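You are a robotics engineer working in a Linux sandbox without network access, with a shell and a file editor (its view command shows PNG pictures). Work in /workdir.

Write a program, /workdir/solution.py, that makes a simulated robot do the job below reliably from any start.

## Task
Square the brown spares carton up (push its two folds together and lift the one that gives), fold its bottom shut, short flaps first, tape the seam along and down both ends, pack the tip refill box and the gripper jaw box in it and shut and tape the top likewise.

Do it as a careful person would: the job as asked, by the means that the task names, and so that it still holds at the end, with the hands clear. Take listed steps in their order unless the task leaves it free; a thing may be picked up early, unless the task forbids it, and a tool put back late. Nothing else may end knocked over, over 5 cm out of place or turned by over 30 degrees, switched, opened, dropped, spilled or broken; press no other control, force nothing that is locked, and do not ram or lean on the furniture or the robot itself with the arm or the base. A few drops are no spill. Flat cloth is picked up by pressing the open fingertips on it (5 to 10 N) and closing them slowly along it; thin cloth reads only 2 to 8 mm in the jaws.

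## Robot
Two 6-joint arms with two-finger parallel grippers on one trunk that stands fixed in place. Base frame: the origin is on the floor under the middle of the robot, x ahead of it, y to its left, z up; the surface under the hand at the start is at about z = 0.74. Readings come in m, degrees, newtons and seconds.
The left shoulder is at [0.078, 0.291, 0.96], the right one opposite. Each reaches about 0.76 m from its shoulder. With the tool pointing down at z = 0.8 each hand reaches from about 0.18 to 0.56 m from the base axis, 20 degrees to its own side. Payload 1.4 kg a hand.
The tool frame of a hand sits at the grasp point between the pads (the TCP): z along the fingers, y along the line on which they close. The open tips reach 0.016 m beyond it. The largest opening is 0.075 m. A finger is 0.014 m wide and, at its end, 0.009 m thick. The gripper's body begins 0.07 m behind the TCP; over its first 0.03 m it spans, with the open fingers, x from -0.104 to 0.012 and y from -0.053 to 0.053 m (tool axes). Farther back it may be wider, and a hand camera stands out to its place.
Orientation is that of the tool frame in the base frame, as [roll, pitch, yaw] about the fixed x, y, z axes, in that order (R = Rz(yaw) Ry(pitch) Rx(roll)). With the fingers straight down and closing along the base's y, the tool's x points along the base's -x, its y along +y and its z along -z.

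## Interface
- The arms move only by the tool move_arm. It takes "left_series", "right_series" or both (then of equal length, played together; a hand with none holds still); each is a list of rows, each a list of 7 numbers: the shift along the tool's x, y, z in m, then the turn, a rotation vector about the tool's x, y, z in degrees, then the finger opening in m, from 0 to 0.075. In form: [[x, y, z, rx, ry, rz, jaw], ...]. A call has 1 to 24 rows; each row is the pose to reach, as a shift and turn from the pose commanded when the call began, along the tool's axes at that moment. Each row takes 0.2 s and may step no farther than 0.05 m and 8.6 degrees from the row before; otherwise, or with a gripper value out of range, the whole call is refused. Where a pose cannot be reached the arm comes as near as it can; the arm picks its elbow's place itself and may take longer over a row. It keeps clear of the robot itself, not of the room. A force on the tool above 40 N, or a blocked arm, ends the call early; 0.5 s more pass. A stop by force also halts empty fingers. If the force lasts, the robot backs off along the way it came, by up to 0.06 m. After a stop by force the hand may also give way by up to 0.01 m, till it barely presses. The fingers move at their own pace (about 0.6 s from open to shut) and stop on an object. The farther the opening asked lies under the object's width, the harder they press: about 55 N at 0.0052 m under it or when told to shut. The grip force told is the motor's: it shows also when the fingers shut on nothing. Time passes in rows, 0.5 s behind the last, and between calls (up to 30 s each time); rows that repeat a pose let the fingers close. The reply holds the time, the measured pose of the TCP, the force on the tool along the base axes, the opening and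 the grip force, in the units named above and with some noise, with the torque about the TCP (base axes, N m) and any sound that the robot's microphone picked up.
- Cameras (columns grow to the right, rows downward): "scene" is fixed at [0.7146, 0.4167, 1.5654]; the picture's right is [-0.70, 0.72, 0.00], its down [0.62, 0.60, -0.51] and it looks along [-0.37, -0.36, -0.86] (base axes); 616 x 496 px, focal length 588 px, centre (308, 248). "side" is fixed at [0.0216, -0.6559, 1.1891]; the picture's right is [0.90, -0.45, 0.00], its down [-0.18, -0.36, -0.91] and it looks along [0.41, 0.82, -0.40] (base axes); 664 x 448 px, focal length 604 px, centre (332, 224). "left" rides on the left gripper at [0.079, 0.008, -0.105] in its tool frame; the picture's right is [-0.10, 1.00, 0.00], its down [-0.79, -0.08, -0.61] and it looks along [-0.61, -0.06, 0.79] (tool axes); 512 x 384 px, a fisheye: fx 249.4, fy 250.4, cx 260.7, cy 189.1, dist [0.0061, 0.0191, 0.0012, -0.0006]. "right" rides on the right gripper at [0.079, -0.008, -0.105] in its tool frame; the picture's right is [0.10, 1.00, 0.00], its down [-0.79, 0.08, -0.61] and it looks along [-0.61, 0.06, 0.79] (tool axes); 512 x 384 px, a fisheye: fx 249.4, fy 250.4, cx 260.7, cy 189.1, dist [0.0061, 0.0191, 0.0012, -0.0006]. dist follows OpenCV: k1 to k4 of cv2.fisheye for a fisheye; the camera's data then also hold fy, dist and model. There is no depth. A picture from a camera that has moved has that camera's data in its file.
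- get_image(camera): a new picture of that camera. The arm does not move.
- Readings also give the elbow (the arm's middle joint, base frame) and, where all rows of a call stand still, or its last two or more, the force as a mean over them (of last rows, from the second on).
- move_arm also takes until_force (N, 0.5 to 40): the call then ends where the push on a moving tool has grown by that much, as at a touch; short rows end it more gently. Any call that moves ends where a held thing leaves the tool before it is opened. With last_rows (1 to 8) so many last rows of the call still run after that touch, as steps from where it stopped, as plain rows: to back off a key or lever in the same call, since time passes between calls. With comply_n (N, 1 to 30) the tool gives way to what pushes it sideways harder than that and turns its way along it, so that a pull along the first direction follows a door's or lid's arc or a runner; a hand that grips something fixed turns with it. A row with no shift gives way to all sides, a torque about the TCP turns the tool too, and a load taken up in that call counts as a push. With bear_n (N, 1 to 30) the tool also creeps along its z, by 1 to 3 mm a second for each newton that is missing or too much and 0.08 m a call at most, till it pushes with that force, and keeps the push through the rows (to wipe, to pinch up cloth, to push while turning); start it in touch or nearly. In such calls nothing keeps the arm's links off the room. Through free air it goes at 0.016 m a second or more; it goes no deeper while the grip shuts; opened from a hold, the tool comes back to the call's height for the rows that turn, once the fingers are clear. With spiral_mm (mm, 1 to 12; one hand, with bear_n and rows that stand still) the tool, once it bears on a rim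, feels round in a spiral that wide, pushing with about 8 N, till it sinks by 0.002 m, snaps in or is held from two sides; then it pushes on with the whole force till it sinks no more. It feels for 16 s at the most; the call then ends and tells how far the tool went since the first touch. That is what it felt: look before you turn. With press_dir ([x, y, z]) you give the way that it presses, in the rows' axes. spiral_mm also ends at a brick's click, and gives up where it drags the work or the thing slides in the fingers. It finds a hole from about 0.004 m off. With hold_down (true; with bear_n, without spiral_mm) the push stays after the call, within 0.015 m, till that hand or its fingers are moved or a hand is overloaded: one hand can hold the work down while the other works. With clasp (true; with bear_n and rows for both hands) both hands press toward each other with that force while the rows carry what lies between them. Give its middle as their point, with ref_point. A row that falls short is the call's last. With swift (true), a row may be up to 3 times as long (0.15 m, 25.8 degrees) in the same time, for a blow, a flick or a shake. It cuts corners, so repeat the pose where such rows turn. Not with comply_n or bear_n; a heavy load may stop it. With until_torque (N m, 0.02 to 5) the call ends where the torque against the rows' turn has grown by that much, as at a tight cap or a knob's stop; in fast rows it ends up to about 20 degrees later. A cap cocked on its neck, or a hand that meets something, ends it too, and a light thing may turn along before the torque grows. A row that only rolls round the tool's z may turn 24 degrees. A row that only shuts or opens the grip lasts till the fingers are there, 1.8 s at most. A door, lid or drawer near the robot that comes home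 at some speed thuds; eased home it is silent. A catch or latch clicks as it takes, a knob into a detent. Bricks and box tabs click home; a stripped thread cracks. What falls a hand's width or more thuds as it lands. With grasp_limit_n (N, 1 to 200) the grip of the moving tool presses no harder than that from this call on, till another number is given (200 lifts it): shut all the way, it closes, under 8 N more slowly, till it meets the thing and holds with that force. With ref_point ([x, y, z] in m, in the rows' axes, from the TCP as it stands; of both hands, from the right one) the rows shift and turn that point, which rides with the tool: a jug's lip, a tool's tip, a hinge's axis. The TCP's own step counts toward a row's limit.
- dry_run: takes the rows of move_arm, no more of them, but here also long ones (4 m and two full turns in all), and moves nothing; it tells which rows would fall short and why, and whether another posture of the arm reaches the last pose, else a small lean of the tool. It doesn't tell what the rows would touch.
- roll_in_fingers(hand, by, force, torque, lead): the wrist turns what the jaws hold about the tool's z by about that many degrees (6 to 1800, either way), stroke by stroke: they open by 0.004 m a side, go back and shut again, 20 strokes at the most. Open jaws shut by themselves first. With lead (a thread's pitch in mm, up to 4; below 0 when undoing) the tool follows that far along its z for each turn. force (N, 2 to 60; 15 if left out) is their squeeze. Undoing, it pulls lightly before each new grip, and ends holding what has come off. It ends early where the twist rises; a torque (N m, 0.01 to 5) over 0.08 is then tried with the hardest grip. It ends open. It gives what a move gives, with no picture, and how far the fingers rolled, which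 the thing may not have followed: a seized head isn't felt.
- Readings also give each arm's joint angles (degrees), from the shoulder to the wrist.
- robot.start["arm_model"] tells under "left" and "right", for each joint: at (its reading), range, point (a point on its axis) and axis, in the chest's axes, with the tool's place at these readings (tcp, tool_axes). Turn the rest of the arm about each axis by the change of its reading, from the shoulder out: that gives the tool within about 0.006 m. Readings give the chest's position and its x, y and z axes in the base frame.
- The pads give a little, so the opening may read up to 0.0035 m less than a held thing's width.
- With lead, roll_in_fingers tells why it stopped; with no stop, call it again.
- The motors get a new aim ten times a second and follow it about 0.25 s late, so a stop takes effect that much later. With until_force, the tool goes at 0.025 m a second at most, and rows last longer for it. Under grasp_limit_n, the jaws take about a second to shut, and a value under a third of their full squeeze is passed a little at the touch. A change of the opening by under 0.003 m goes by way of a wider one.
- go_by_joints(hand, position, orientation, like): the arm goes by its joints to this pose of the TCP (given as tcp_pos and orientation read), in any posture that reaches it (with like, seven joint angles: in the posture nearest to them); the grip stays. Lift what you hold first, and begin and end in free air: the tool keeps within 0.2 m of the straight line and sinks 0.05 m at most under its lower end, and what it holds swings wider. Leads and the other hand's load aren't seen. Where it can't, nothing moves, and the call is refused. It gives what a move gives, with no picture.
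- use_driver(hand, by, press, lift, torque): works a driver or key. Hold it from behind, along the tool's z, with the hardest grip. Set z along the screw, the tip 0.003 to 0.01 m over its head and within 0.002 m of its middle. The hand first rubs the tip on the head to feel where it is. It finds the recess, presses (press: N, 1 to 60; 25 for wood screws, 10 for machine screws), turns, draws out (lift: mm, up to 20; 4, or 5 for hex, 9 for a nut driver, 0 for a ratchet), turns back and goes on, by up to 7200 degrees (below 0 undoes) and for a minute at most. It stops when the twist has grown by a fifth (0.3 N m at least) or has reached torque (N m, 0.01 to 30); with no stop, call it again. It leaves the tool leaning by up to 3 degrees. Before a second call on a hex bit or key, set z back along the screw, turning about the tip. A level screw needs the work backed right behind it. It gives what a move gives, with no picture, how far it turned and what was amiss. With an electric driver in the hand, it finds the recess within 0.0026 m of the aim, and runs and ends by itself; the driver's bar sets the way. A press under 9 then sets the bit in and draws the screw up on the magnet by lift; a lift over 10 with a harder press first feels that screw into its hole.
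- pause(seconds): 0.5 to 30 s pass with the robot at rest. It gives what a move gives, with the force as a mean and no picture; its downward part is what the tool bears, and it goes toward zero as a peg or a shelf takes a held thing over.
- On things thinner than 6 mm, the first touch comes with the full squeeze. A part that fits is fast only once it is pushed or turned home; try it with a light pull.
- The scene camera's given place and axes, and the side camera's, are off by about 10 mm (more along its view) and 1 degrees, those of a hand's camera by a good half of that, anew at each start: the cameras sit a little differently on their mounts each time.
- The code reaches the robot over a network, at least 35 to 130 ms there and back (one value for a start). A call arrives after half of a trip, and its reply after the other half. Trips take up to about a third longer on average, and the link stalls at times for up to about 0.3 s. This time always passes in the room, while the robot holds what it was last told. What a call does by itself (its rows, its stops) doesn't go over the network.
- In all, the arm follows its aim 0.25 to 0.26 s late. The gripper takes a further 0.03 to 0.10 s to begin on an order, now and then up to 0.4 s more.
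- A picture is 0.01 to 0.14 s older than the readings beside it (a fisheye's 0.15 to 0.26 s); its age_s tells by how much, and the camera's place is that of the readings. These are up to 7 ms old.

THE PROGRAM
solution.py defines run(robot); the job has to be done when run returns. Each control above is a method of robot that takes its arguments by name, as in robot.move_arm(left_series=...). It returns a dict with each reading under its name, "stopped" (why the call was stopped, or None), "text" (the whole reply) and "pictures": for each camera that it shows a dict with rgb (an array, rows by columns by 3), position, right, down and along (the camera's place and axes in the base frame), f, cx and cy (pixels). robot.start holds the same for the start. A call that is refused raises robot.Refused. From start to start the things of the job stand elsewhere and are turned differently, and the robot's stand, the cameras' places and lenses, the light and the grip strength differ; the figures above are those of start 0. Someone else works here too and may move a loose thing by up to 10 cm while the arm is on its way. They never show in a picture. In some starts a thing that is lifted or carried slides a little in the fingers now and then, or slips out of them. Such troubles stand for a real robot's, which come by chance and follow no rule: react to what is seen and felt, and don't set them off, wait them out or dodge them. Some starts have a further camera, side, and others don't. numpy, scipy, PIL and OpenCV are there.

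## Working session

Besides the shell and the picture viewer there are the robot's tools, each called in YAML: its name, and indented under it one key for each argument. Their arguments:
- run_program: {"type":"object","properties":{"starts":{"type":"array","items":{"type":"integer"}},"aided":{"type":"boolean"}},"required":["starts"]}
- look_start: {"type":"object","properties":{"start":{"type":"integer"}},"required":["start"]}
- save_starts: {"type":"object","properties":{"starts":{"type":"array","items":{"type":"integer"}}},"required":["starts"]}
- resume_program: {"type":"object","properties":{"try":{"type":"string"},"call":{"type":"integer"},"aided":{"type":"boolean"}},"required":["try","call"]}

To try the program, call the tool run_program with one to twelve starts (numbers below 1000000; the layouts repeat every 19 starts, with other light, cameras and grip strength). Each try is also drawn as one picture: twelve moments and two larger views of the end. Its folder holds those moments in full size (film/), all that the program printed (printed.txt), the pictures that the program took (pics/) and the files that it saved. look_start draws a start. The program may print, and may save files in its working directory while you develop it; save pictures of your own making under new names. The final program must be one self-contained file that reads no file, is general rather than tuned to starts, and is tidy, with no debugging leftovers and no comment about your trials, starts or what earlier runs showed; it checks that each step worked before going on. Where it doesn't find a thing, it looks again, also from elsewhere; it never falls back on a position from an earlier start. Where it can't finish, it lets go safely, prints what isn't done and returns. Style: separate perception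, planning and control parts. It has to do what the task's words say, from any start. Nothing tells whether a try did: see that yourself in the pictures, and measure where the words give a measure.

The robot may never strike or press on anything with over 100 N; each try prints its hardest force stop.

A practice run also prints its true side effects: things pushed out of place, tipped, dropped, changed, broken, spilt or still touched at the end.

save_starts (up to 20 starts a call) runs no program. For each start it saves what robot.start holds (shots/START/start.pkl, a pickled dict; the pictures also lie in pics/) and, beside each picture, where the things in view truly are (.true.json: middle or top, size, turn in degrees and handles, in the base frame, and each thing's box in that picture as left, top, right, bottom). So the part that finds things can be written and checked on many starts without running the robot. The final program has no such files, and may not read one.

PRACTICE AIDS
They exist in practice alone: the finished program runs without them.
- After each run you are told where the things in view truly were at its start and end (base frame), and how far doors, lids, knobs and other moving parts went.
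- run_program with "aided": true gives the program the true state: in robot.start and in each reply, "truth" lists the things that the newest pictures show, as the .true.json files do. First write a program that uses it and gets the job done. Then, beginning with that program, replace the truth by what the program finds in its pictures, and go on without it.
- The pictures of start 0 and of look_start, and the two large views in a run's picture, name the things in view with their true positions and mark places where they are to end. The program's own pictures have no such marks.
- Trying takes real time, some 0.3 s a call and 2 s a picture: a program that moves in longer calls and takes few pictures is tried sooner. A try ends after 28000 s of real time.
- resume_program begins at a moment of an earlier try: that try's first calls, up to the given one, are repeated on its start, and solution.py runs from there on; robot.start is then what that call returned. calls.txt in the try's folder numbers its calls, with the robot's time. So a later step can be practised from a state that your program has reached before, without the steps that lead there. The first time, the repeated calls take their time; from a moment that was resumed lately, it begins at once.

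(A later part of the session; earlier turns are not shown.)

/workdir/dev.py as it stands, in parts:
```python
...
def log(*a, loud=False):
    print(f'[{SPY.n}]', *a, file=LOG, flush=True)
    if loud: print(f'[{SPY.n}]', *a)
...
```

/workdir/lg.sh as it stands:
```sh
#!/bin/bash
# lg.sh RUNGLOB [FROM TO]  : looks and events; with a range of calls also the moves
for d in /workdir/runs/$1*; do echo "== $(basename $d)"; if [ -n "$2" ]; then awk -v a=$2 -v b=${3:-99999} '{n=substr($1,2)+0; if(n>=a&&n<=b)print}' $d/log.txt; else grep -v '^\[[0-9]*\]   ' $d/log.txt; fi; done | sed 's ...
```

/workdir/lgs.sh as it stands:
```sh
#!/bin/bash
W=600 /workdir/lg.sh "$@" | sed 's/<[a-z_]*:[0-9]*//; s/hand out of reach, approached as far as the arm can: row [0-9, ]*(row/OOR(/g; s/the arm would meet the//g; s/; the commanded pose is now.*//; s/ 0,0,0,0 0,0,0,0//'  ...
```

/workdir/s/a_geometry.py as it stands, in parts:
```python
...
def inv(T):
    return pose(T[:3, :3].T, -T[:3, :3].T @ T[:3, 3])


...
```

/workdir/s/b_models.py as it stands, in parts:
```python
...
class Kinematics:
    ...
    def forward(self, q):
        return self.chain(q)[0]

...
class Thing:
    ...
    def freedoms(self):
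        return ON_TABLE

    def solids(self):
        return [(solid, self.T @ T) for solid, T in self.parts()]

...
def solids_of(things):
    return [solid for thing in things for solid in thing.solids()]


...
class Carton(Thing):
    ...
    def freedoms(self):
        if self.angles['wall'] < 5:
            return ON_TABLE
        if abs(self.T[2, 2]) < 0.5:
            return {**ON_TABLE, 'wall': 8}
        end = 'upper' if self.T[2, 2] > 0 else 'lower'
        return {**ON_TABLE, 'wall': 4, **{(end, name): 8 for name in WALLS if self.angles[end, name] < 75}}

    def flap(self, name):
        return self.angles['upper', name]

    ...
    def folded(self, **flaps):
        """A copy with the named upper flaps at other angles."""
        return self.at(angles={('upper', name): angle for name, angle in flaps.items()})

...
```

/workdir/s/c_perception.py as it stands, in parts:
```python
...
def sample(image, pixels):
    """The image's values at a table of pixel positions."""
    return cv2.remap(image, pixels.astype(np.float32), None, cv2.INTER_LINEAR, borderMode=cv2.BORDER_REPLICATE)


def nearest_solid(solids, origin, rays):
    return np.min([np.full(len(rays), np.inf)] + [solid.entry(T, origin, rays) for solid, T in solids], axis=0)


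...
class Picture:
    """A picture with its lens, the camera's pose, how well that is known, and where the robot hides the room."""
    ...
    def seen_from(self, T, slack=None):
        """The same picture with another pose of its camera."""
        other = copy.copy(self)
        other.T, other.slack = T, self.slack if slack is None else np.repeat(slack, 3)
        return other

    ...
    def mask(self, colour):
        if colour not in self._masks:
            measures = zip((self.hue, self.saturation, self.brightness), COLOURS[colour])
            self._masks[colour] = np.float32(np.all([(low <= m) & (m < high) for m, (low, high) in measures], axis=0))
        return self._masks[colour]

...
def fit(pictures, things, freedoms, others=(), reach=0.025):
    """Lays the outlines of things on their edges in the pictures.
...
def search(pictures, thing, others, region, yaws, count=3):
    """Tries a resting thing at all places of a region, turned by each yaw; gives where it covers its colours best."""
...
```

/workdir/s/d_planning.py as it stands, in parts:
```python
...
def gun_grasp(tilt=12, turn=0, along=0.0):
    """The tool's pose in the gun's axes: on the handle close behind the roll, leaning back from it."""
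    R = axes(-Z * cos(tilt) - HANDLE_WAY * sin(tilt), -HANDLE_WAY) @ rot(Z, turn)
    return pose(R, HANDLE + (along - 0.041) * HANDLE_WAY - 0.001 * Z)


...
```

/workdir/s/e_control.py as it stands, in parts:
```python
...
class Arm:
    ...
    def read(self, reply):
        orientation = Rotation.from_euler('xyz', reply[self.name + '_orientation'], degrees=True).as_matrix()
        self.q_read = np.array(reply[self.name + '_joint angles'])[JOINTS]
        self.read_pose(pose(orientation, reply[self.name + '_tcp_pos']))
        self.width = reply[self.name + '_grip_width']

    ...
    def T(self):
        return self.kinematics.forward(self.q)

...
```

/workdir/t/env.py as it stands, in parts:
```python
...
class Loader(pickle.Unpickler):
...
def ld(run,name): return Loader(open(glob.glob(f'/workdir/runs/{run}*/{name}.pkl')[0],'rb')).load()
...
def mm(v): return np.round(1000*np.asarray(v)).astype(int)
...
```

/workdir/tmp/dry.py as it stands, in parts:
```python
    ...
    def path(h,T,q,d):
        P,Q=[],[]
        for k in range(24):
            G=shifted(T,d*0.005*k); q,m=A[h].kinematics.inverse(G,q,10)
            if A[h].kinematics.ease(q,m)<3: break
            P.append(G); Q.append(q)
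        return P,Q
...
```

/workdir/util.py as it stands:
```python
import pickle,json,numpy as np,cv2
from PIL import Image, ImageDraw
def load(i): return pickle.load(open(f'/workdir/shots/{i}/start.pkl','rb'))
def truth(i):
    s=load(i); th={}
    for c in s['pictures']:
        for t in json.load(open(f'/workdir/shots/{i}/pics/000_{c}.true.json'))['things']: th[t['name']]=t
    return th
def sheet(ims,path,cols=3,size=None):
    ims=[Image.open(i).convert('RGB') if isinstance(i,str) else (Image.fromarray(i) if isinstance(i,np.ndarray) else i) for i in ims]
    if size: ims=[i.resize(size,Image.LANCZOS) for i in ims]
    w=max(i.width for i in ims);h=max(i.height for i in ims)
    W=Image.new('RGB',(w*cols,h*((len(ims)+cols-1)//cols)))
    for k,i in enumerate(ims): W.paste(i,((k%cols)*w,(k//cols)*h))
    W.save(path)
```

View /workdir/tmp/a.png

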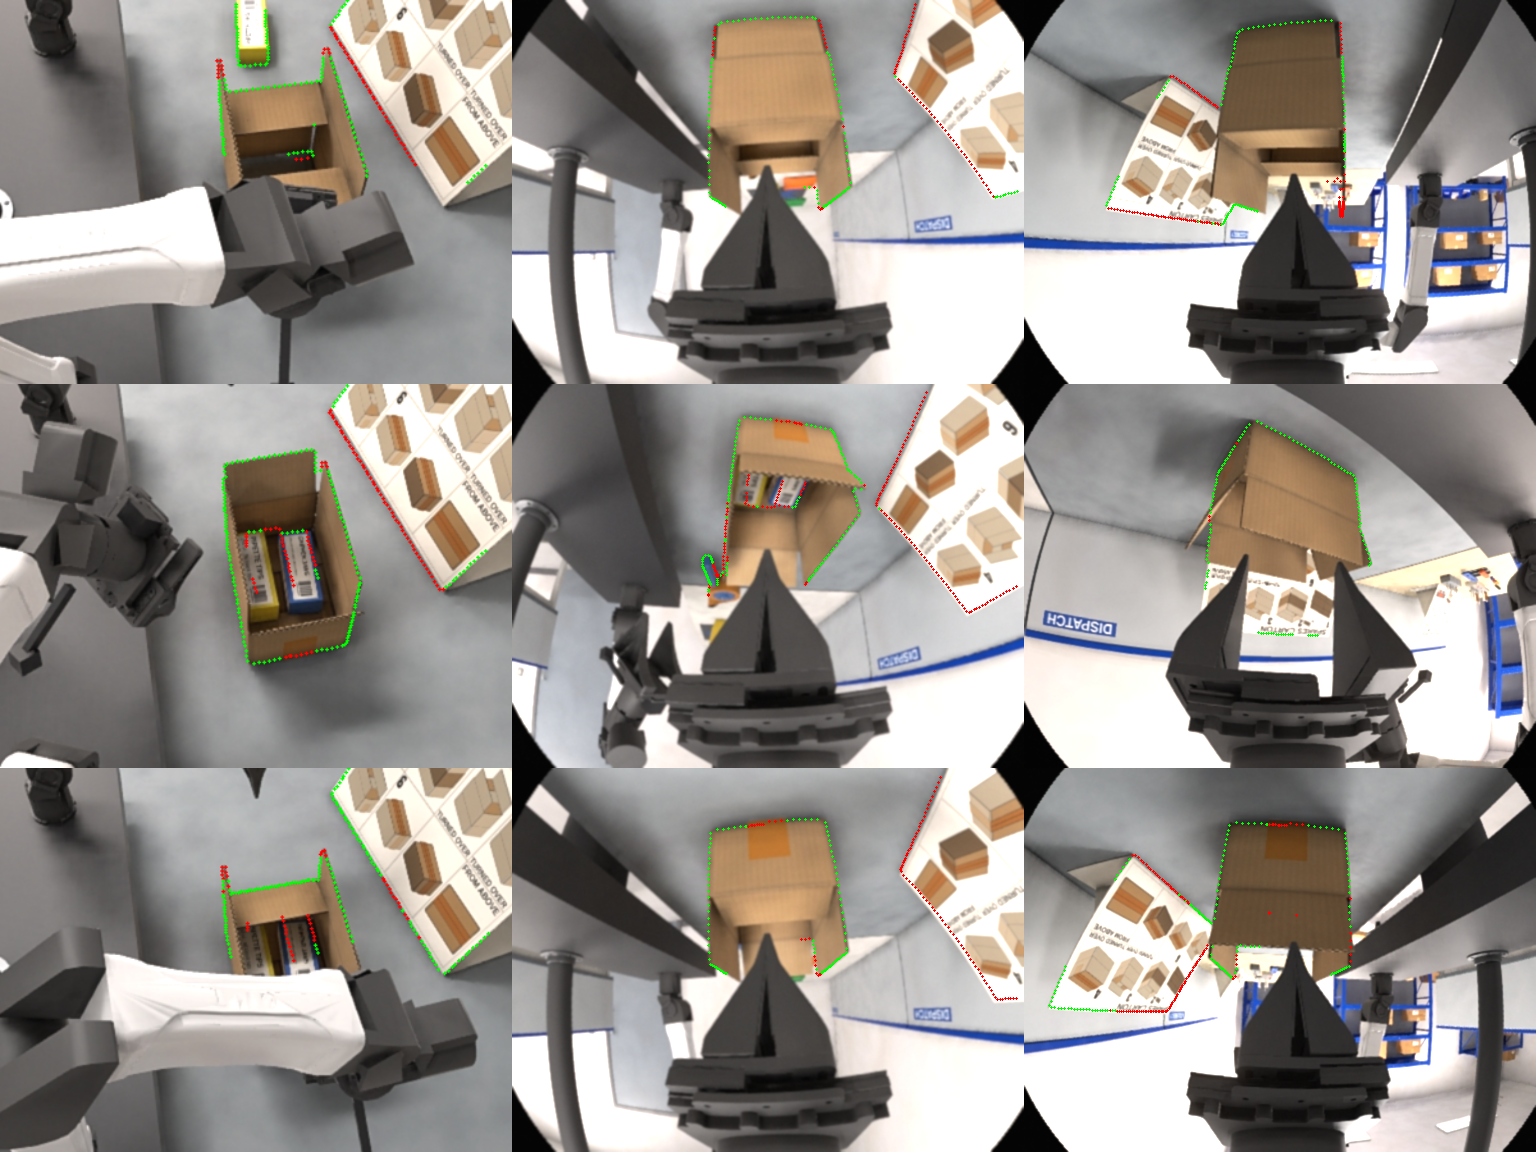

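```bash
cd /workdir; grep -h "  fold_short_flaps" runs/06[45]*/log.txt | sed 's/<[a-z_]*:[0-9]*//; s/\[ */[/g; s/  */ /g' | awk '{k=$2; if (k==p) last=$0; else {if (last!="") print last; last=$0}; p=k} END{print last}' | grep -E ":(509|510|511|512) " | cut -c1-160 | awk '{print $0}' | sort -k2,2 -s | head -70
```

```text
[239] fold_short_flaps:510 l e[-2 1 -1] w0 F[3 1 0] r e[-1 -2 -1] w0 F[1 -1 1] | [355 -1 862] y-91 r-0 p-0 w88 0,3,0,2
[574] fold_short_flaps:510 l e[-1 0 -2] w0 F[2 2 -1] r e[1 0 -1] w0 F[2 -1 0] | [357 1 793] y-91 r0 p0 w93 1,-22,-1,-21
[225] fold_short_flaps:510 l e[-1 3 -1] w0 F[2 2 1] r e[-2 -2 -6] w0 F[2 -1 1] | [350 6 862] y-91 r-0 p-0 w87 0,3,0,3
[583] fold_short_flaps:510 l e[-1 2 -1] w0 F[1 1 0] r e[-1 0 -1] w0 F[1 -1 -1] | [365 5 793] y-88 r-0 p0 w93 1,-18,0,-19
[367] fold_short_flaps:510 l e[-2 2 1] w0 F[3 2 1] r e[0 -1 0] w0 F[1 -2 2] | [354 -1 862] y-93 r-0 p-0 w89 0,4,0,3
[726] fold_short_flaps:510 l e[-2 1 0] w0 F[2 1 0] r e[-1 -1 -1] w0 F[1 -1 0] | [363 -3 793] y-93 r-0 p0 w93 1,-18,-1,-16
[227] fold_short_flaps:510 l e[0 3 1] w0 F[1 2 1] r e[-1 -3 0] w0 F[2 -2 1] | [356 1 861] y-91 r-0 p-0 w88 0,4,0,3
[564] fold_short_flaps:510 l e[0 1 0] w0 F[2 1 0] r e[-2 -1 -1] w0 F[1 -1 0] | [363 -1 793] y-88 r-0 p0 w93 1,-15,-0,-18
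[231] fold_short_flaps:510 l e[-1 2 -2] w0 F[2 1 1] r e[-1 -4 0] w0 F[2 -2 2] | [356 -3 862] y-89 r-0 p-0 w88 0,3,0,3
[603] fold_short_flaps:510 l e[-1 0 -1] w0 F[2 1 -1] r e[0 0 0] w0 F[1 -2 -1] | [362 -2 793] y-89 r0 p-0 w93 1,-23,1,-25
[244] fold_short_flaps:510 l e[-1 3 -1] w0 F[3 2 0] r e[0 -1 0] w0 F[2 1 1] | [357 -2 861] y-92 r-0 p0 w89 0,0,0,1
[264] fold_short_flaps:510 l e[-6 0 -1] w0 F[1 0 1] r e[-1 -2 -2] w0 F[1 0 0] 
[588] fold_short_flaps:510 l e[-1 1 -2] w0 F[3 1 0] r e[-3 2 9] w0 F[-2 -2 7] | [363 2 793] y-92 r-0 p-0 w93 1,-6,-1,-20
[283] fold_short_flaps:510 l e[-1 3 -3] w0 F[2 1 1] r e[-2 0 -1] w0 F[2 -2 1] | [357 0 862] y-89 r-0 p0 w90 1,2,-1,2
[624] fold_short_flaps:510 l e[-1 1 -1] w0 F[2 0 0] r e[-2 0 -1] w0 F[2 0 0] | [361 1 793] y-88 r-0 p-0 w93 1,-16,0,-21
[241] fold_short_flaps:511 l e[-2 0 -1] w0 F[1 -7 4] r e[-2 0 -1] w0 F[1 6 3] | [356 -1 861] y-91 r-0 p0 w88 0,160,0,160
[576] fold_short_flaps:511 l e[0 -1 2] w0 F[-1 -2 5] r e[-4 0 0] w0 F[0 7 6] | [356 1 793] y-92 r-0 p-0 w93 0,160,-1,134
[227] fold_short_flaps:511 l e[-4 1 -3] w0 F[1 -8 3] r e[-3 0 0] w0 F[0 8 4] | [350 4 861] y-91 r0 p0 w88 0,160,0,160
[585] fold_short_flaps:511 l e[2 -1 2] w0 F[0 -2 4] r e[-4 -2 1] w0 F[-1 5 5] | [365 5 793] y-88 r-0 p-0 w93 1,161,0,133
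[369] fold_short_flaps:511 l e[-3 1 -2] w0 F[0 -7 2] r e[-1 1 -1] w0 F[1 7 2] | [355 -1 861] y-93 r0 p-0 w89 0,160,0,160
[728] fold_short_flaps:511 l e[-1 0 2] w0 F[-1 -2 4] r e[-5 -1 2] w0 F[-1 7 6] | [363 -3 793] y-93 r-0 p0 w93 0,160,-1,134
[229] fold_short_flaps:511 l e[-6 1 0] w0 F[0 -7 7] r e[-3 3 2] w0 F[1 7 8] | [358 1 861] y-91 r-0 p0 w88 0,160,0,161
[566] fold_short_flaps:511 l e[0 -3 3] w0 F[-1 -2 5] r e[-7 -1 -1] w0 F[-1 7 7] | [363 -1 793] y-88 r0 p0 w93 0,160,-0,133
[232] fold_short_flaps:511 l e[-4 -2 2] w0 F[0 -8 6] r e[-3 1 1] w0 F[0 6 7] | [357 -3 861] y-89 r0 p-0 w88 0,160,0,160
[605] fold_short_flaps:511 l e[0 -2 4] w0 F[-1 -3 4] r e[-4 -1 2] w0 F[-1 6 7] | [362 -2 793] y-89 r-0 p-0 w93 0,160,0,133
[246] fold_short_flaps:511 l e[-2 -2 0] w0 F[0 -8 6] r e[-3 1 -1] w0 F[0 7 5] | [361 -2 861] y-92 r0 p-0 w89 0,160,0,160
[265] fold_short_flaps:511 l e[-3 -1 -2] w0 F[1 -8 8] r e[-3 2 0] w0 F[0 7 7] | [362 -2 861] y-92 r0 p0 w89 0,160,0,160
[590] fold_short_flaps:511 l e[2 -6 5] w0 F[-1 -3 4] r e[-9 -8 -2] w0 F[0 6 6] | [361 -5 793] y-92 r-0 p0 w93 1,-23,-1,133
[285] fold_short_flaps:511 l e[-3 -2 -1] w0 F[1 -7 2] r e[-2 1 -1] w0 F[1 7 2] | [358 0 861] y-89 r0 p0 w89 1,160,-1,159
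[626] fold_short_flaps:511 l e[2 -3 3] w0 F[-1 -3 4] r e[-8 -2 1] w0 F[-2 7 6] | [361 1 793] y-88 r-0 p0 w93 0,160,0,133
```

```bash
cd /workdir; export OMP_NUM_THREADS=1; cat > /tmp/a.py <<'E'
exec(open('t/env.py').read())
for run in sorted(glob.glob('runs/06[45]*')):
    run=os.path.basename(run)+'/'
    L=open(f'runs/{run}log.txt').read().split('\n')
    for l in L:
        m=re.search(r' L(\d+) find:\d+<fold_short_flaps',l)
        if not m: continue
        D=Loader(open(f'runs/{run}look{int(m[1]):03d}.pkl','rb')).load(); P=[Picture(*a) for a in D['pictures']]
        g=D['guesses'][0]; first=-25 if g.T[2,3]<0.82 else 0; out=[]
        for l_,r_ in((g.flap('left'),97),(first,97),(g.flap('left'),first),(first,first)):
            t=g.folded(left=l_,right=r_); r=fit(P,[t],[t.freedoms()],D['others']); out.append(f"{2*r.found[0]-r.expected[0]:.0f}({r.things[0].flap('left'):.0f},{r.things[0].flap('right'):.0f})")
        print(run,m[1],len(P),D['true'] and (round(D['true'].flap('left')),round(D['true'].flap('right'))),*out)
E
python3 /tmp/a.py
```

```text
064_start3/ 23 3 (96, 95) 243(99,97) 230(1,97) 211(99,3) 203(1,4)
064_start3/ 25 3 (98, 97) 242(99,97) 226(1,97) 211(99,-1) 192(0,1)
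064_start5/ 27 3 (95, 95) 298(99,97) 267(0,97) 255(99,2) 238(0,3)
064_start5/ 61 3 (79, 96) 250(84,97) 199(-2,97) 250(84,-7) 205(-1,-4)
064_start6/ 19 3 (96, 95) 204(99,97) 123(-4,97) 172(99,0) 89(-1,0)
064_start6/ 56 3 (80, 96) 116(84,97) 79(-1,97) 105(84,-25) 75(-1,-25)
064_start6/ 58 3 (80, 98) 163(84,97) 113(-1,97) 144(84,-25) 97(-1,-25)
064_start6/ 60 3 (81, 98) 140(84,97) 101(-1,97) 134(84,-19) 86(-1,-20)
064_start8/ 25 3 (95, 95) 271(99,97) 244(0,97) 212(99,-2) 190(-1,-1)
064_start8/ 61 3 (80, 96) 324(84,97) 318(2,97) 225(84,0) 241(3,0)
065_start0/ 23 3 (95, 95) 302(99,97) 298(0,97) 253(99,0) 249(0,0)
065_start0/ 59 3 (79, 96) 276(84,97) 267(-7,97) 216(84,-10) 215(-7,-10)
065_start10/ 21 3 (95, 95) 280(99,97) 284(0,97) 217(99,0) 220(-1,0)
065_start10/ 57 3 (80, 96) 230(84,97) 223(-17,97) 190(84,-9) 183(-20,-10)
065_start11/ 33 3 (95, 95) 256(99,97) 209(0,97) 233(99,0) 202(0,0)
065_start11/ 71 3 (80, 96) 247(84,97) 192(-14,97) 232(84,-14) 185(-14,-11)
065_start12/ 21 3 (96, 95) 157(99,97) 161(5,97) 162(99,0) 159(0,0)
065_start12/ 56 3 (80, 95) 152(84,97) 130(-21,97) 127(84,-20) 118(-15,-14)
065_start4/ 21 3 (95, 95) 154(99,97) 149(-0,97) 137(99,-0) 140(-0,-0)
065_start4/ 61 3 (79, 96) 179(84,97) 153(-14,97) 161(84,-4) 147(-13,-4)
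065_start7/ 21 3 (95, 95) 148(99,97) 180(10,97) 147(99,0) 129(0,0)
065_start7/ 23 3 (97, 97) 172(99,97) 134(10,97) 170(99,0) 142(0,0)
065_start7/ 57 3 (80, -19) 175(84,97) 127(-15,97) 190(84,-20) 133(-15,-20)
065_start9/ 27 3 (94, 95) 250(99,97) 246(0,97) 230(99,2) 232(0,2)
065_start9/ 63 3 (80, 96) 267(84,97) 256(-11,97) 214(84,-9) 218(-9,-8)
```

```bash
cd /workdir; export OMP_NUM_THREADS=1; cat > /tmp/a.py <<'E'
exec(open('t/env.py').read())
def cover(picture, thing, others):
    origin, rays = picture.T[:3, 3], picture.rays(picture.grid.reshape(-1, 2))
    free = np.minimum(picture.veil.ravel(), nearest_solid(solids_of(others), origin, rays))
    on = nearest_solid(thing.solids(), origin, rays) < free
    return (2 * sample(picture.mask('card'), picture.grid).ravel() - 1)[on].sum()
for run in sorted(glob.glob('runs/06[45]*')):
    run=os.path.basename(run)+'/'
    L=open(f'runs/{run}log.txt').read().split('\n')
    for l in L:
        m=re.search(r' L(\d+) find:\d+<(fold_short_flaps|splay)',l)
        if not m: continue
        D=Loader(open(f'runs/{run}look{int(m[1]):03d}.pkl','rb')).load(); P=[Picture(*a) for a in D['pictures']]
        g=D['guesses'][0]; first=-25 if g.T[2,3]<0.82 and m[2]!='splay' else 0; out=[]; base=None
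        for l_,r_ in((g.flap('left'),g.flap('right')),(first,g.flap('right')),(g.flap('left'),first),(first,first)):
            t=g.folded(left=l_,right=r_); r=fit(P,[t],[t.freedoms()],D['others']); t0=time.time()
            c=sum(cover(p.seen_from(T),r.things[0],D['others']) for p,T in zip(P,r.cameras)); e=2*r.found[0]-r.expected[0]
            c2=sum(cover(p.seen_from(T),(R0 if base else r).things[0].folded(left=l_,right=r_),D['others']) for p,T in zip(P,(R0 if base else r).cameras))
            if not base: R0=r
            base=base or (e,c,c2); out.append(f"{e-base[0]:.0f}/{c-base[1]:.0f}/{c2-base[2]:.0f}({r.things[0].flap('left'):.0f},{r.things[0].flap('right'):.0f})")
        print(run[4:],m[1],m[2][:5],D['true'] and (round(D['true'].flap('left')),round(D['true'].flap('right'))),*out[1:])
print(time.time()-t0)
E
python3 /tmp/a.py
```

```text
start3/ 23 fold_ (96, 95) -13/-177/-191(1,97) -32/-77/-96(99,3) -40/-268/-287(1,4)
start3/ 25 fold_ (98, 97) -16/-198/-196(1,97) -31/-87/-88(99,-1) -50/-287/-284(0,1)
start3/ 49 splay (-25, -23) -12/0/-70(-25,-23) -23/-9/-5(-25,0) -22/-9/-75(-25,0)
start5/ 27 fold_ (95, 95) -31/-114/-117(0,97) -43/-120/-114(99,2) -60/-230/-231(0,3)
start5/ 49 splay (-20, -20) -4/-15/-12(0,-22) -28/11/7(-21,10) -20/-6/-5(-0,4)
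start5/ 61 fold_ (79, 96) -51/-157/-245(-2,97) 0/-48/-55(84,-7) -45/-195/-300(-1,-4)
start6/ 19 fold_ (96, 95) -81/-202/-222(-4,97) -32/-126/-116(99,0) -115/-312/-338(-1,0)
start6/ 41 splay (-21, -21) -5/-4/-28(-22,-22) -9/-2/2(-22,-1) -20/-3/-26(-22,-1)
start6/ 56 fold_ (80, 96) -37/-73/-205(-1,97) -11/-86/-87(84,-25) -41/-156/-292(-1,-25)
start6/ 58 fold_ (80, 98) -50/-77/-205(-1,97) -19/-75/-76(84,-25) -66/-156/-281(-1,-25)
start6/ 60 fold_ (81, 98) -39/-79/-201(-1,97) -6/-48/-73(84,-19) -54/-121/-274(-1,-20)
start8/ 25 fold_ (95, 95) -27/-144/-144(0,97) -59/-262/-254(99,-2) -81/-409/-398(-1,-1)
start8/ 47 splay (-24, -23) -9/4/1(4,-25) 0/-1/-28(-25,-25) -4/5/-27(4,-25)
start8/ 61 fold_ (80, 96) -6/-47/-202(2,97) -99/-210/-312(84,0) -83/-240/-514(3,0)
start0/ 23 fold_ (95, 95) -4/-49/-49(0,97) -49/-180/-176(99,0) -53/-215/-211(0,0)
start0/ 45 splay (-21, -21) 1/1/7(3,-22) 9/-3/-44(-22,-22) 0/-2/-37(3,-22)
start0/ 51 splay (-28, -27) -9/-96/-88(5,-28) 1/-15/-113(-28,-28) -6/-98/-201(5,-28)
start0/ 59 fold_ (79, 96) -9/-104/-154(-7,97) -60/-171/-194(84,-10) -61/-258/-348(-7,-10)
start10/ 21 fold_ (95, 95) 4/-45/-44(0,97) -63/-199/-200(99,0) -60/-223/-227(-1,0)
start10/ 45 splay (-20, -23) -16/3/7(1,-24) 5/-3/-34(-20,-24) -13/2/-27(1,-24)
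start10/ 57 fold_ (80, 96) -7/-105/-125(-17,97) -40/-187/-206(84,-9) -47/-292/-327(-20,-10)
start11/ 33 fold_ (95, 95) -47/-138/-136(0,97) -23/-64/-62(99,0) -54/-185/-178(0,0)
start11/ 55 splay (-22, -23) 9/-1/-36(-23,-21) 9/-6/10(-23,-0) 5/-6/-26(-23,-1)
start11/ 71 fold_ (80, 96) -55/-165/-177(-14,97) -15/-50/-50(84,-14) -62/-199/-227(-14,-11)
start12/ 21 fold_ (96, 95) 4/-24/-31(5,97) 5/-17/-19(99,0) 2/-35/-45(0,0)
start12/ 44 splay (-20, -21) -8/0/-28(-21,-21) -64/-80/-73(-21,8) -34/-85/-101(-21,8)
start12/ 56 fold_ (80, 95) -22/-32/-44(-21,97) -25/-43/-52(84,-20) -34/-60/-96(-15,-14)
start4/ 21 fold_ (95, 95) -5/-56/-53(-0,97) -17/-30/-34(99,-0) -14/-85/-85(-0,-0)
start4/ 45 splay (-22, -27) 24/-6/-19(-22,-25) 22/-24/-17(-22,3) 26/-24/-36(-22,2)
start4/ 47 splay (-28, -31) -21/0/-19(-27,-29) 10/-21/-11(-28,2) -10/-24/-30(-26,2)
start4/ 61 fold_ (79, 96) -26/-22/-36(-14,97) -18/-46/-54(84,-4) -32/-68/-90(-13,-4)
start7/ 21 fold_ (95, 95) 32/-144/-154(10,97) -1/-42/-28(99,0) -19/-191/-170(0,0)
start7/ 23 fold_ (97, 97) -38/-149/-164(10,97) -2/-38/-35(99,0) -30/-191/-182(0,0)
start7/ 45 splay (-22, -26) -2/-3/-28(-22,-24) 2/-3/-3(-22,11) 6/-3/-31(-22,11)
start7/ 57 fold_ (80, -19) -48/-201/-216(-15,97) 15/26/19(84,-20) -42/-185/-197(-15,-20)
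start9/ 27 fold_ (94, 95) -4/-39/-39(0,97) -20/-36/-38(99,2) -18/-65/-66(0,2)
start9/ 49 splay (-22, -20) -24/-2/1(-1,-22) -1/0/-19(-23,-22) -26/-3/-18(-2,-22)
start9/ 63 fold_ (80, 96) -11/-30/-52(-11,97) -53/-140/-146(84,-9) -49/-166/-198(-9,-8)
0.8178505897521973
```

```bash
cd /workdir; export OMP_NUM_THREADS=1; grep -H "left the tool" runs/0*/log.txt runs/0*/printed.txt 2>/dev/null | cut -c1-150 | sort -u | head -20; cat > /tmp/a.py <<'E'
exec(open('t/env.py').read())
for run,ns in(('065_start9',(725,726,757,758,532,533)),('065_start7',(705,706))):
    for m in ld(run,'moves'):
        if m['n'] in ns:
            T=K[m['h']].forward(m['q']); print(run,m['n'],m['h'],m['w'],m['rows'],mm(T[:3,3]),T[:3,2].round(2).tolist(), mm((T@inv(gun_grasp()))[:3,3]))
E
python3 /tmp/a.py;  C=200 ./lgs.sh 065_start7 690 760 | grep -v " view:" | head -50; grep -h "grasp [0-9]" runs/06[45]*/log.txt | sed 's/.*grasp //' | tr '\n' ';' | sed 's/  */ /g'
```

```text
runs/062_start5/log.txt:[833] INTERRUPTED pack:656 stopped in row 1 (left hand): the held thing left the tool; the commanded pose is now the measured 
runs/062_start5/printed.txt:[833] INTERRUPTED pack:656 stopped in row 1 (left hand): the held thing left the tool; the commanded pose is now the measu
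runs/062_start8/log.txt:[450] INTERRUPTED tape:546<close_end:461 stopped in row 15 (right hand): the held thing left the tool; the commanded pose is n
runs/062_start8/printed.txt:[450] INTERRUPTED tape:546<close_end:461 stopped in row 15 (right hand): the held thing left the tool; the commanded pose 
runs/064_start8/log.txt:[115] INTERRUPTED go:134<put:172 stopped in row 3 (right hand): the held thing left the tool; the commanded pose is now the me
runs/064_start8/log.txt:[98] INTERRUPTED go:134<put:172 stopped in row 2 (right hand): the held thing left the tool; the commanded pose is now the mea
runs/064_start8/printed.txt:[115] INTERRUPTED go:134<put:172 stopped in row 3 (right hand): the held thing left the tool; the commanded pose is now th
runs/064_start8/printed.txt:[98] INTERRUPTED go:134<put:172 stopped in row 2 (right hand): the held thing left the tool; the commanded pose is now the
runs/065_start7/log.txt:[706] INTERRUPTED go:142<put:180 stopped in row 24 (right hand): the held thing left the tool; the commanded pose is now the m
runs/065_start7/printed.txt:[706] INTERRUPTED go:142<put:180 stopped in row 24 (right hand): the held thing left the tool; the commanded pose is now t
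runs/065_start9/log.txt:[533] INTERRUPTED go:142<pack:684 stopped in row 1 (left hand): the held thing left the tool; the commanded pose is now the me
runs/065_start9/log.txt:[726] INTERRUPTED go:142<tape:571 stopped in row 7 (right hand): the held thing left the tool; the commanded pose is now the m
runs/065_start9/log.txt:[758] INTERRUPTED go:142<tape:571 stopped in row 8 (right hand): the held thing left the tool; the commanded pose is now the m
runs/065_start9/printed.txt:[533] INTERRUPTED go:142<pack:684 stopped in row 1 (left hand): the held thing left the tool; the commanded pose is now th
runs/065_start9/printed.txt:[726] INTERRUPTED go:142<tape:571 stopped in row 7 (right hand): the held thing left the tool; the commanded pose is now t
runs/065_start9/printed.txt:[758] INTERRUPTED go:142<tape:571 stopped in row 8 (right hand): the held thing left the tool; the commanded pose is now t
065_start9 532 left pick:160<take_box:669 3 [454 353 830] [-0.0, -0.01, -1.0] [273 406 793]
065_start9 533 left go:142<pack:684 26 [448 351 833] [-0.03, -0.02, -1.0] [266 404 800]
065_start9 725 right pick:160<take_gun:565 3 [ 264 -300  815] [0.04, -0.19, -0.98] [ 256 -492  814]
065_start9 726 right go:142<tape:571 25 [ 351 -259  914] [0.3, 0.11, -0.95] [ 299 -429  840]
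065_start9 757 right pick:160<take_gun:565 3 [ 249 -323  817] [-0.0, -0.2, -0.98] [ 224 -513  819]
065_start9 758 right go:142<tape:571 24 [ 341 -408  901] [0.11, -0.25, -0.96] [ 309 -597  908]
065_start7 705 right tape:608<close_end:479 15 [ 393   -4 1107] [0.59, 0.78, -0.21] [386  -5 915]
065_start7 706 right go:142<put:180 25 [ 264 -233  831] [0.07, -0.2, -0.98] [ 254 -425  831]
== 065_start7
[690] tape:591 l e[-6 -4 -4] w37 F[1 -2 1] heard: rip | [379 56 792] y-55 r-0 p0 w92 54,-13,48,88
[691] tape:592 l e[-35 -26 34] w7 F[-10 1 4] | [344 -80 882] y2 r-5 p-60 w92 53,2,-46,86
[693] tape:593 r e[48 -44 9] w22 F[15 -8 4] | [281 3 860] y-26 r0 p-68 w91 52,-7,-63,95
[694] tape:594 l e[-42 23 9] w11 F[-6 16 12] | [258 2 859] y-58 r-5 p-71 w91 52,-7,-89,86
[695] tape:595 l e[-47 27 -21] w5 F[-5 10 15] | [271 16 867] y-108 r-42 p-71 w91 52,-7,-122,86
[696] tape:596 r e[56 -69 54] w22 F[4 -8 8] | [262 31 868] y-114 r-36 p-68 w91 52,-7,-131,90
[697] tape:598 r e[57 -67 77] w22 F[-2 -16 21] | [264 34 867] y-115 r-36 p-66 w93 52,-7,-133,89
[698] tape:601 r e[60 -67 65] w22 F[4 -8 9] | [275 23 868] y-122 r-49 p-68 w93 52,-7,-139,89
[699] tape:601 r e[57 -65 51] w22 F[1 -9 5] | [279 17 868] y-124 r-55 p-68 w93 52,-7,-139,89
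[700] tape:601 r e[54 -55 40] w22 F[2 -6 2] 
[701] tape:605 r e[72 -67 55] w22 F[14 -13 5] | [269 24 868] y-116 r-44 p-68 w93 52,-7,-132,89
[702] tape:606 l e[-34 23 -32] w5 F[-3 7 -7] | [266 32 864] y-101 r-31 p-72 w93 52,-7,-121,89
[704] tape:607 l e[39 -26 3] w13 F[7 -10 -3] | [270 254 892] y-52 r9 p-16 w93 -29,-9,-14,79
[705] tape:608 r e[2 -2 -4] w22 F[-1 -1 -5] | [293 354 864] y-91 r47 p-23 w93 8,-21,-46,79
[706] INTERRUPTED go:142 stopped in row 24 (right hand): the held thing left the tool
[706] go:142 r e[0 0 0] w0 F[0 0 0] 
[708] release:173 l e[0 0 0] w2 F[0 1 -2] 
[709] release:174 l e[1 0 0] w17 F[0 1 -1] heard: thud | [327 404 794] y-96 r0 p0 w93 5,-21,-45,79
[710] back_off:224 l e[1 0 0] w17 F[0 1 0] r e[0 0 0] w0 F[0 -1 1] 
[715] L68 find:69 carton lost 10s [429 -33 795] y-35 up1.0 w92 90,97,90,83 90,97,90,99 err [102 -437 1] 61.0 truew93 5,-21,-45,79 90,90,90,90
[721] L69 find:69 carton seen 128/213 s3.9 20s [324 413 795] y-95 up1.0 w92 90,97,90,83 90,97,90,99 err [-3 9 1] 1.3 truew93 5,-21,-45,79 90,90,90,99
[727] L70 find:69 tape gun lost 9s [254 -425 769] y-1 err [-20 -137 0] 18.4
[730] L71 find:69 tape gun lost 19s [254 -425 769] y-1 err [-20 -137 0] 18.4
[735] L72 find:69 tape gun seen 258/372 s2.0 23s [280 -294 769] y-19 err [7 -6 0] 0.9
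[736] go:142 l e[-2 -1 0] w17 F[0 1 1] 
[737] go:142 r e[1 5 0] w50 F[-2 -2 0] 
[741] L73 confirm:82 tape gun seen 109/141 s2.5 0s [279 -294 769] y-18 err [6 -6 0] 1.9
[742] pick:151 r e[-1 0 -1] w50 F[0 1 1] 
[743] pick:155 r e[0 2 -2] w22 F[-1 1 4] 
[744] pick:160 r e[1 1 0] w22 F[1 0 -6] 
[745] go:142 r e[0 1 -1] w22 F[1 2 -4] 
[746] put:181 r e[-2 -1 -2] w22 F[0 0 -4] 
[747] put:182 r e[0 0 -2] w22 F[1 1 -4] 
[748] put:182 r e[-1 0 -2] w22 F[-1 1 -4] 
[749] put:183 r e[-2 -1 1] w22 F[-1 1 3] 
[750] release:173 r e[-2 0 0] w22 F[-2 0 8] 
[751] release:174 r e[-1 4 -3] w47 F[0 1 2] 
[752] put:186 r e[5 6 1] w47 F[-1 1 0] 
[755] L74 find:69 tape gun seen 118/134 s2.5 0s [246 -431 769] y1 err [4 -6 0] 0.7
[756] go:142 r e[3 5 -2] w50 F[-1 -1 0] 
[760] L75 confirm:82 tape gun seen 128/148 s2.6 0s [248 -431 769] y2 err [7 -6 0] 2.1
18/25 [ 0.4 -0.7 1.5 0.5 1.9 -0.6];27/27 [-2.3 -0.3 -1.2 0.3 -2.5 -1.1];27/27 [ 0. -0.1 -0.1 0.1 -0.2 0. ];27/27 [ 0. -0. -0. 0.1 -0.2 0.1];26/27 [ 0. -0. 0.1 0. -0.1 0.1];26/27 [ 0.1 -0. 0. -0. -0.2 0.1];27/27 [ 0. -0. -0. -0.1 -0.1 0.1];21/24 [-3.7 -0.7 -2.5 0.1 1.5 -0.7];29/29 [-3.4 -0.3 2.8 -0.4 -1.6 -1.4];20/20 [-1.8 -0. 4. -0.3 -1.4 0.6];20/24 [-2.1 -0.2 -5.3 -0. -0.2 -0.3];20/25 [ 2.9 -0.4 1.9 0.5 1.8 -0.7];20/23 [-2. -0.1 4.6 0.1 -1.1 -1. ];22/22 [-0.1 0.1 -0. -0. -0.1 -0. ];20/20 [-4.7 -0.9 2.9 0.4 -0. 0.6];16/26 [ 0.6 -0.8 0.6 0.4 1. -0.5];25/27 [ 2.8 -0.4 -1. -0. 1.1 -0.2];23/23 [-7.2 -0.2 2.6 -0.8 -1. -1.4];34/35 [ 4.1 0. 4.1 1.1 -0.9 0.7];19/26 [ 5.7 -0.2 5.1 -0.1 -1.9 0. ];24/26 [ 0.3 -0.5 -2. -0. 1.7 -0.3];22/22 [-3.9 -0.2 2.9 -0.3 -1.9 -2.1];20/20 [-3.9 0. 1.7 0.2 3.3 0.3];21/27 [-1.4 -0.4 -1.1 0.1 1.3 -0.1];15/27 [ 2.4 -0.1 -1.7 0.2 1.2 0.4];28/29 [-4.3 -0. 4.8 -0.3 -1.9 -2.3];32/35 [ 4.1 0.2 -0.2 0.6 0.4 0.6];8/27 [0. 0. 0. 0.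 0. 0.];23/26 [-2.3 -0.5 1.4 0. 1.1 -0.3];21/22 [-4.1 -0.1 2.9 -0.3 -1.9 0.1];28/28 [ 9.1 -0.8 -5.2 -0. 0.6 -2.1];10/26 [0. 0. 0. 0. 0. 0.];21/26 [-2.1 -1. 2. 0.1 2. -0.5];28/28 [-3. 0.3 1.5 0. -2.9 -0.7];18/18 [-6. -0.8 2. 0.7 2.7 0.4];17/26 [-4.1 -0.8 0.9 0. 1. -0.6];26/28 [ 0.2 -0.9 -2.8 -0.1 1.3 -0.6];21/22 [-6.4 0.4 -3.8 -0.7 -2.6 -2.1];20/20 [ 1.6 -0.4 0.6 0.2 -0.9 1.3];19/28 [-0.3 -0.4 -2.4 0.1 0.6 -0.2];21/29 [-0.5 -0.5 0.1 0.1 2.1 -0.3];26/26 [-2.2 0.6 1.9 -0.2 -5.9 -0.3];20/20 [-1.8 -0.4 1.2 -0.6 0.7 -1.4];11/29 [0. 0. 0. 0. 0. 0.];24/26 [-5.7 -1.2 2. -0. -0.8 -0.6];30/30 [ 5.3 0.3 1.5 -0.4 0.6 -1. ];21/21 [-1.1 -1.1 4.7 -0.1 3.4 0. ];17/25 [-1.8 -1.1 0.4 0.1 0.6 -0.7];
```

```bash
cd /workdir; grep -H "INTERRUPTED" runs/06[2-5]*/log.txt | grep -v "out of reach\|left the tool" | sed 's/runs\///; s/\/log.txt//; s/INTERRUPTED//; s/:[0-9]*</</' | cut -c1-120; for r in 064_start3 065_start1; do C=150 ./lgs.sh $r | grep -B1 "has moved" ; done
```

```text
062_start3:[93]  pick<shift:186 the grasp of the gripper jaw box failed
062_start3:[135]  pick<shift:186 stopped in row 2 (right hand): the force on the tool passed its limit at 45 N (the read
062_start3:[153]  pick<shift:186 stopped in row 1 (right hand): the arm was blocked (hand on something outside); the com
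062_start3:[171]  pick<shift:186 stopped in row 3 (right hand): the arm was blocked (hand on something outside); the com
062_start5:[332]  check_tape<close_end:464 the tape did not take everywhere
062_start5:[406]  check_tape<close_end:464 the tape did not take everywhere
062_start5:[478]  check_tape<close_end:464 the tape did not take everywhere
062_start5:[552]  check_tape<close_end:464 the tape did not take everywhere
062_start5:[626]  check_tape<close_end:464 the tape did not take everywhere
062_start5:[1071]  check_tape<close_end:464 the tape did not take everywhere
062_start8:[71]  confirm<pick:133 the tip refill box has moved
062_start8:[363]  check_tape<close_end:464 the tape did not take everywhere
062_start8:[438]  check_tape<close_end:464 the tape did not take everywhere
064_start3:[253]  fold_short_flaps<fold_flaps:477 a short flap sprang back
064_start3:[536]  confirm<pack:677 the carton has moved
064_start3:[548]  confirm<pack:677 the carton has moved
064_start3:[559]  confirm<pack:677 the carton has moved
064_start3:[571]  confirm<pack:677 the carton has moved
064_start3:[583]  confirm<pack:677 the carton has moved
064_start3:[594]  confirm<pack:677 the carton has moved
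064_start5:[161]  square_up:288 the carton did not open
064_start5:[209]  square_up:288 the carton did not open
064_start6:[462]  confirm<pack:677 the carton has moved
064_start6:[548]  fold_short_flaps<fold_flaps:477 a short flap sprang back
064_start6:[568]  fold_short_flaps<fold_flaps:477 a short flap sprang back
065_start1:[141]  push_folds<square_up:295 the fingers missed the folds
065_start1:[164]  push_folds<square_up:295 the fingers missed the folds
065_start1:[186]  push_folds<square_up:295 the fingers missed the folds
065_start1:[210]  push_folds<square_up:295 the fingers missed the folds
065_start1:[232]  push_folds<square_up:295 the fingers missed the folds
065_start1:[265]  push_folds<square_up:295 the folds did not give
065_start11:[190]  push_folds<square_up:295 the fingers missed the folds
065_start11:[232]  square_up:297 the carton did not open
065_start11:[271]  push_folds<square_up:295 the folds did not give
065_start11:[661]  pick<take_box:669 the fingers met the gripper jaw box
065_start4:[480]  splay<open_wide:653 a short flap sprang back
065_start7:[84]  confirm<pick:149 the gripper jaw box has moved
065_start7:[253]  fold_short_flaps<fold_flaps:486 a short flap sprang back
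065_start9:[174]  square_up:297 the carton did not open
065_start9:[739]  pick<take_gun:565 the fingers met the tape gun
065_start9:[770]  pick<take_gun:565 the fingers met the tape gun
065_start9:[782]  pick<take_gun:565 the fingers met the tape gun
065_start9:[861]  check_tape<close_end:481 the tape did not take everywhere
[536] L52 confirm:75 carton lost 1s [363 -4 795] y-92 up1.0 w93 1,-23,2,-25 90,97,90,99 err [2 1 1] 0.8 truew93 1,-23,1,-25 90,94,90,95
[536] INTERRUPTED confirm:80 the carton has moved
--
[548] L55 confirm:75 carton lost 1s [364 -1 795] y-92 up1.0 w92 3,-25,1,-26 90,97,90,99 err [3 3 1] 0.8 truew93 1,-23,1,-25 90,94,90,95
[548] INTERRUPTED confirm:80 the carton has moved
--
[559] L58 confirm:75 carton lost 1s [364 -2 795] y-92 up1.0 w93 3,-24,1,-27 90,97,90,99 err [3 2 2] 0.7 truew93 1,-23,1,-25 90,97,90,95
[559] INTERRUPTED confirm:80 the carton has moved
--
[571] L61 confirm:75 carton lost 1s [364 -1 795] y-92 up1.0 w93 2,-25,1,-27 90,97,90,99 err [3 3 2] 0.8 truew93 1,-23,1,-25 90,97,90,95
[571] INTERRUPTED confirm:80 the carton has moved
--
[583] L64 confirm:75 carton lost 1s [364 -1 795] y-92 up1.0 w92 2,-25,1,-26 90,97,90,99 err [2 3 2] 1.0 truew93 1,-23,1,-25 90,97,90,95
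[583] INTERRUPTED confirm:80 the carton has moved
--
[594] L67 confirm:75 carton lost 1s [364 -1 795] y-92 up1.0 w93 2,-24,1,-27 90,97,90,99 err [3 3 2] 0.8 truew93 1,-23,1,-25 90,97,90,95
[594] INTERRUPTED confirm:80 the carton has moved
```

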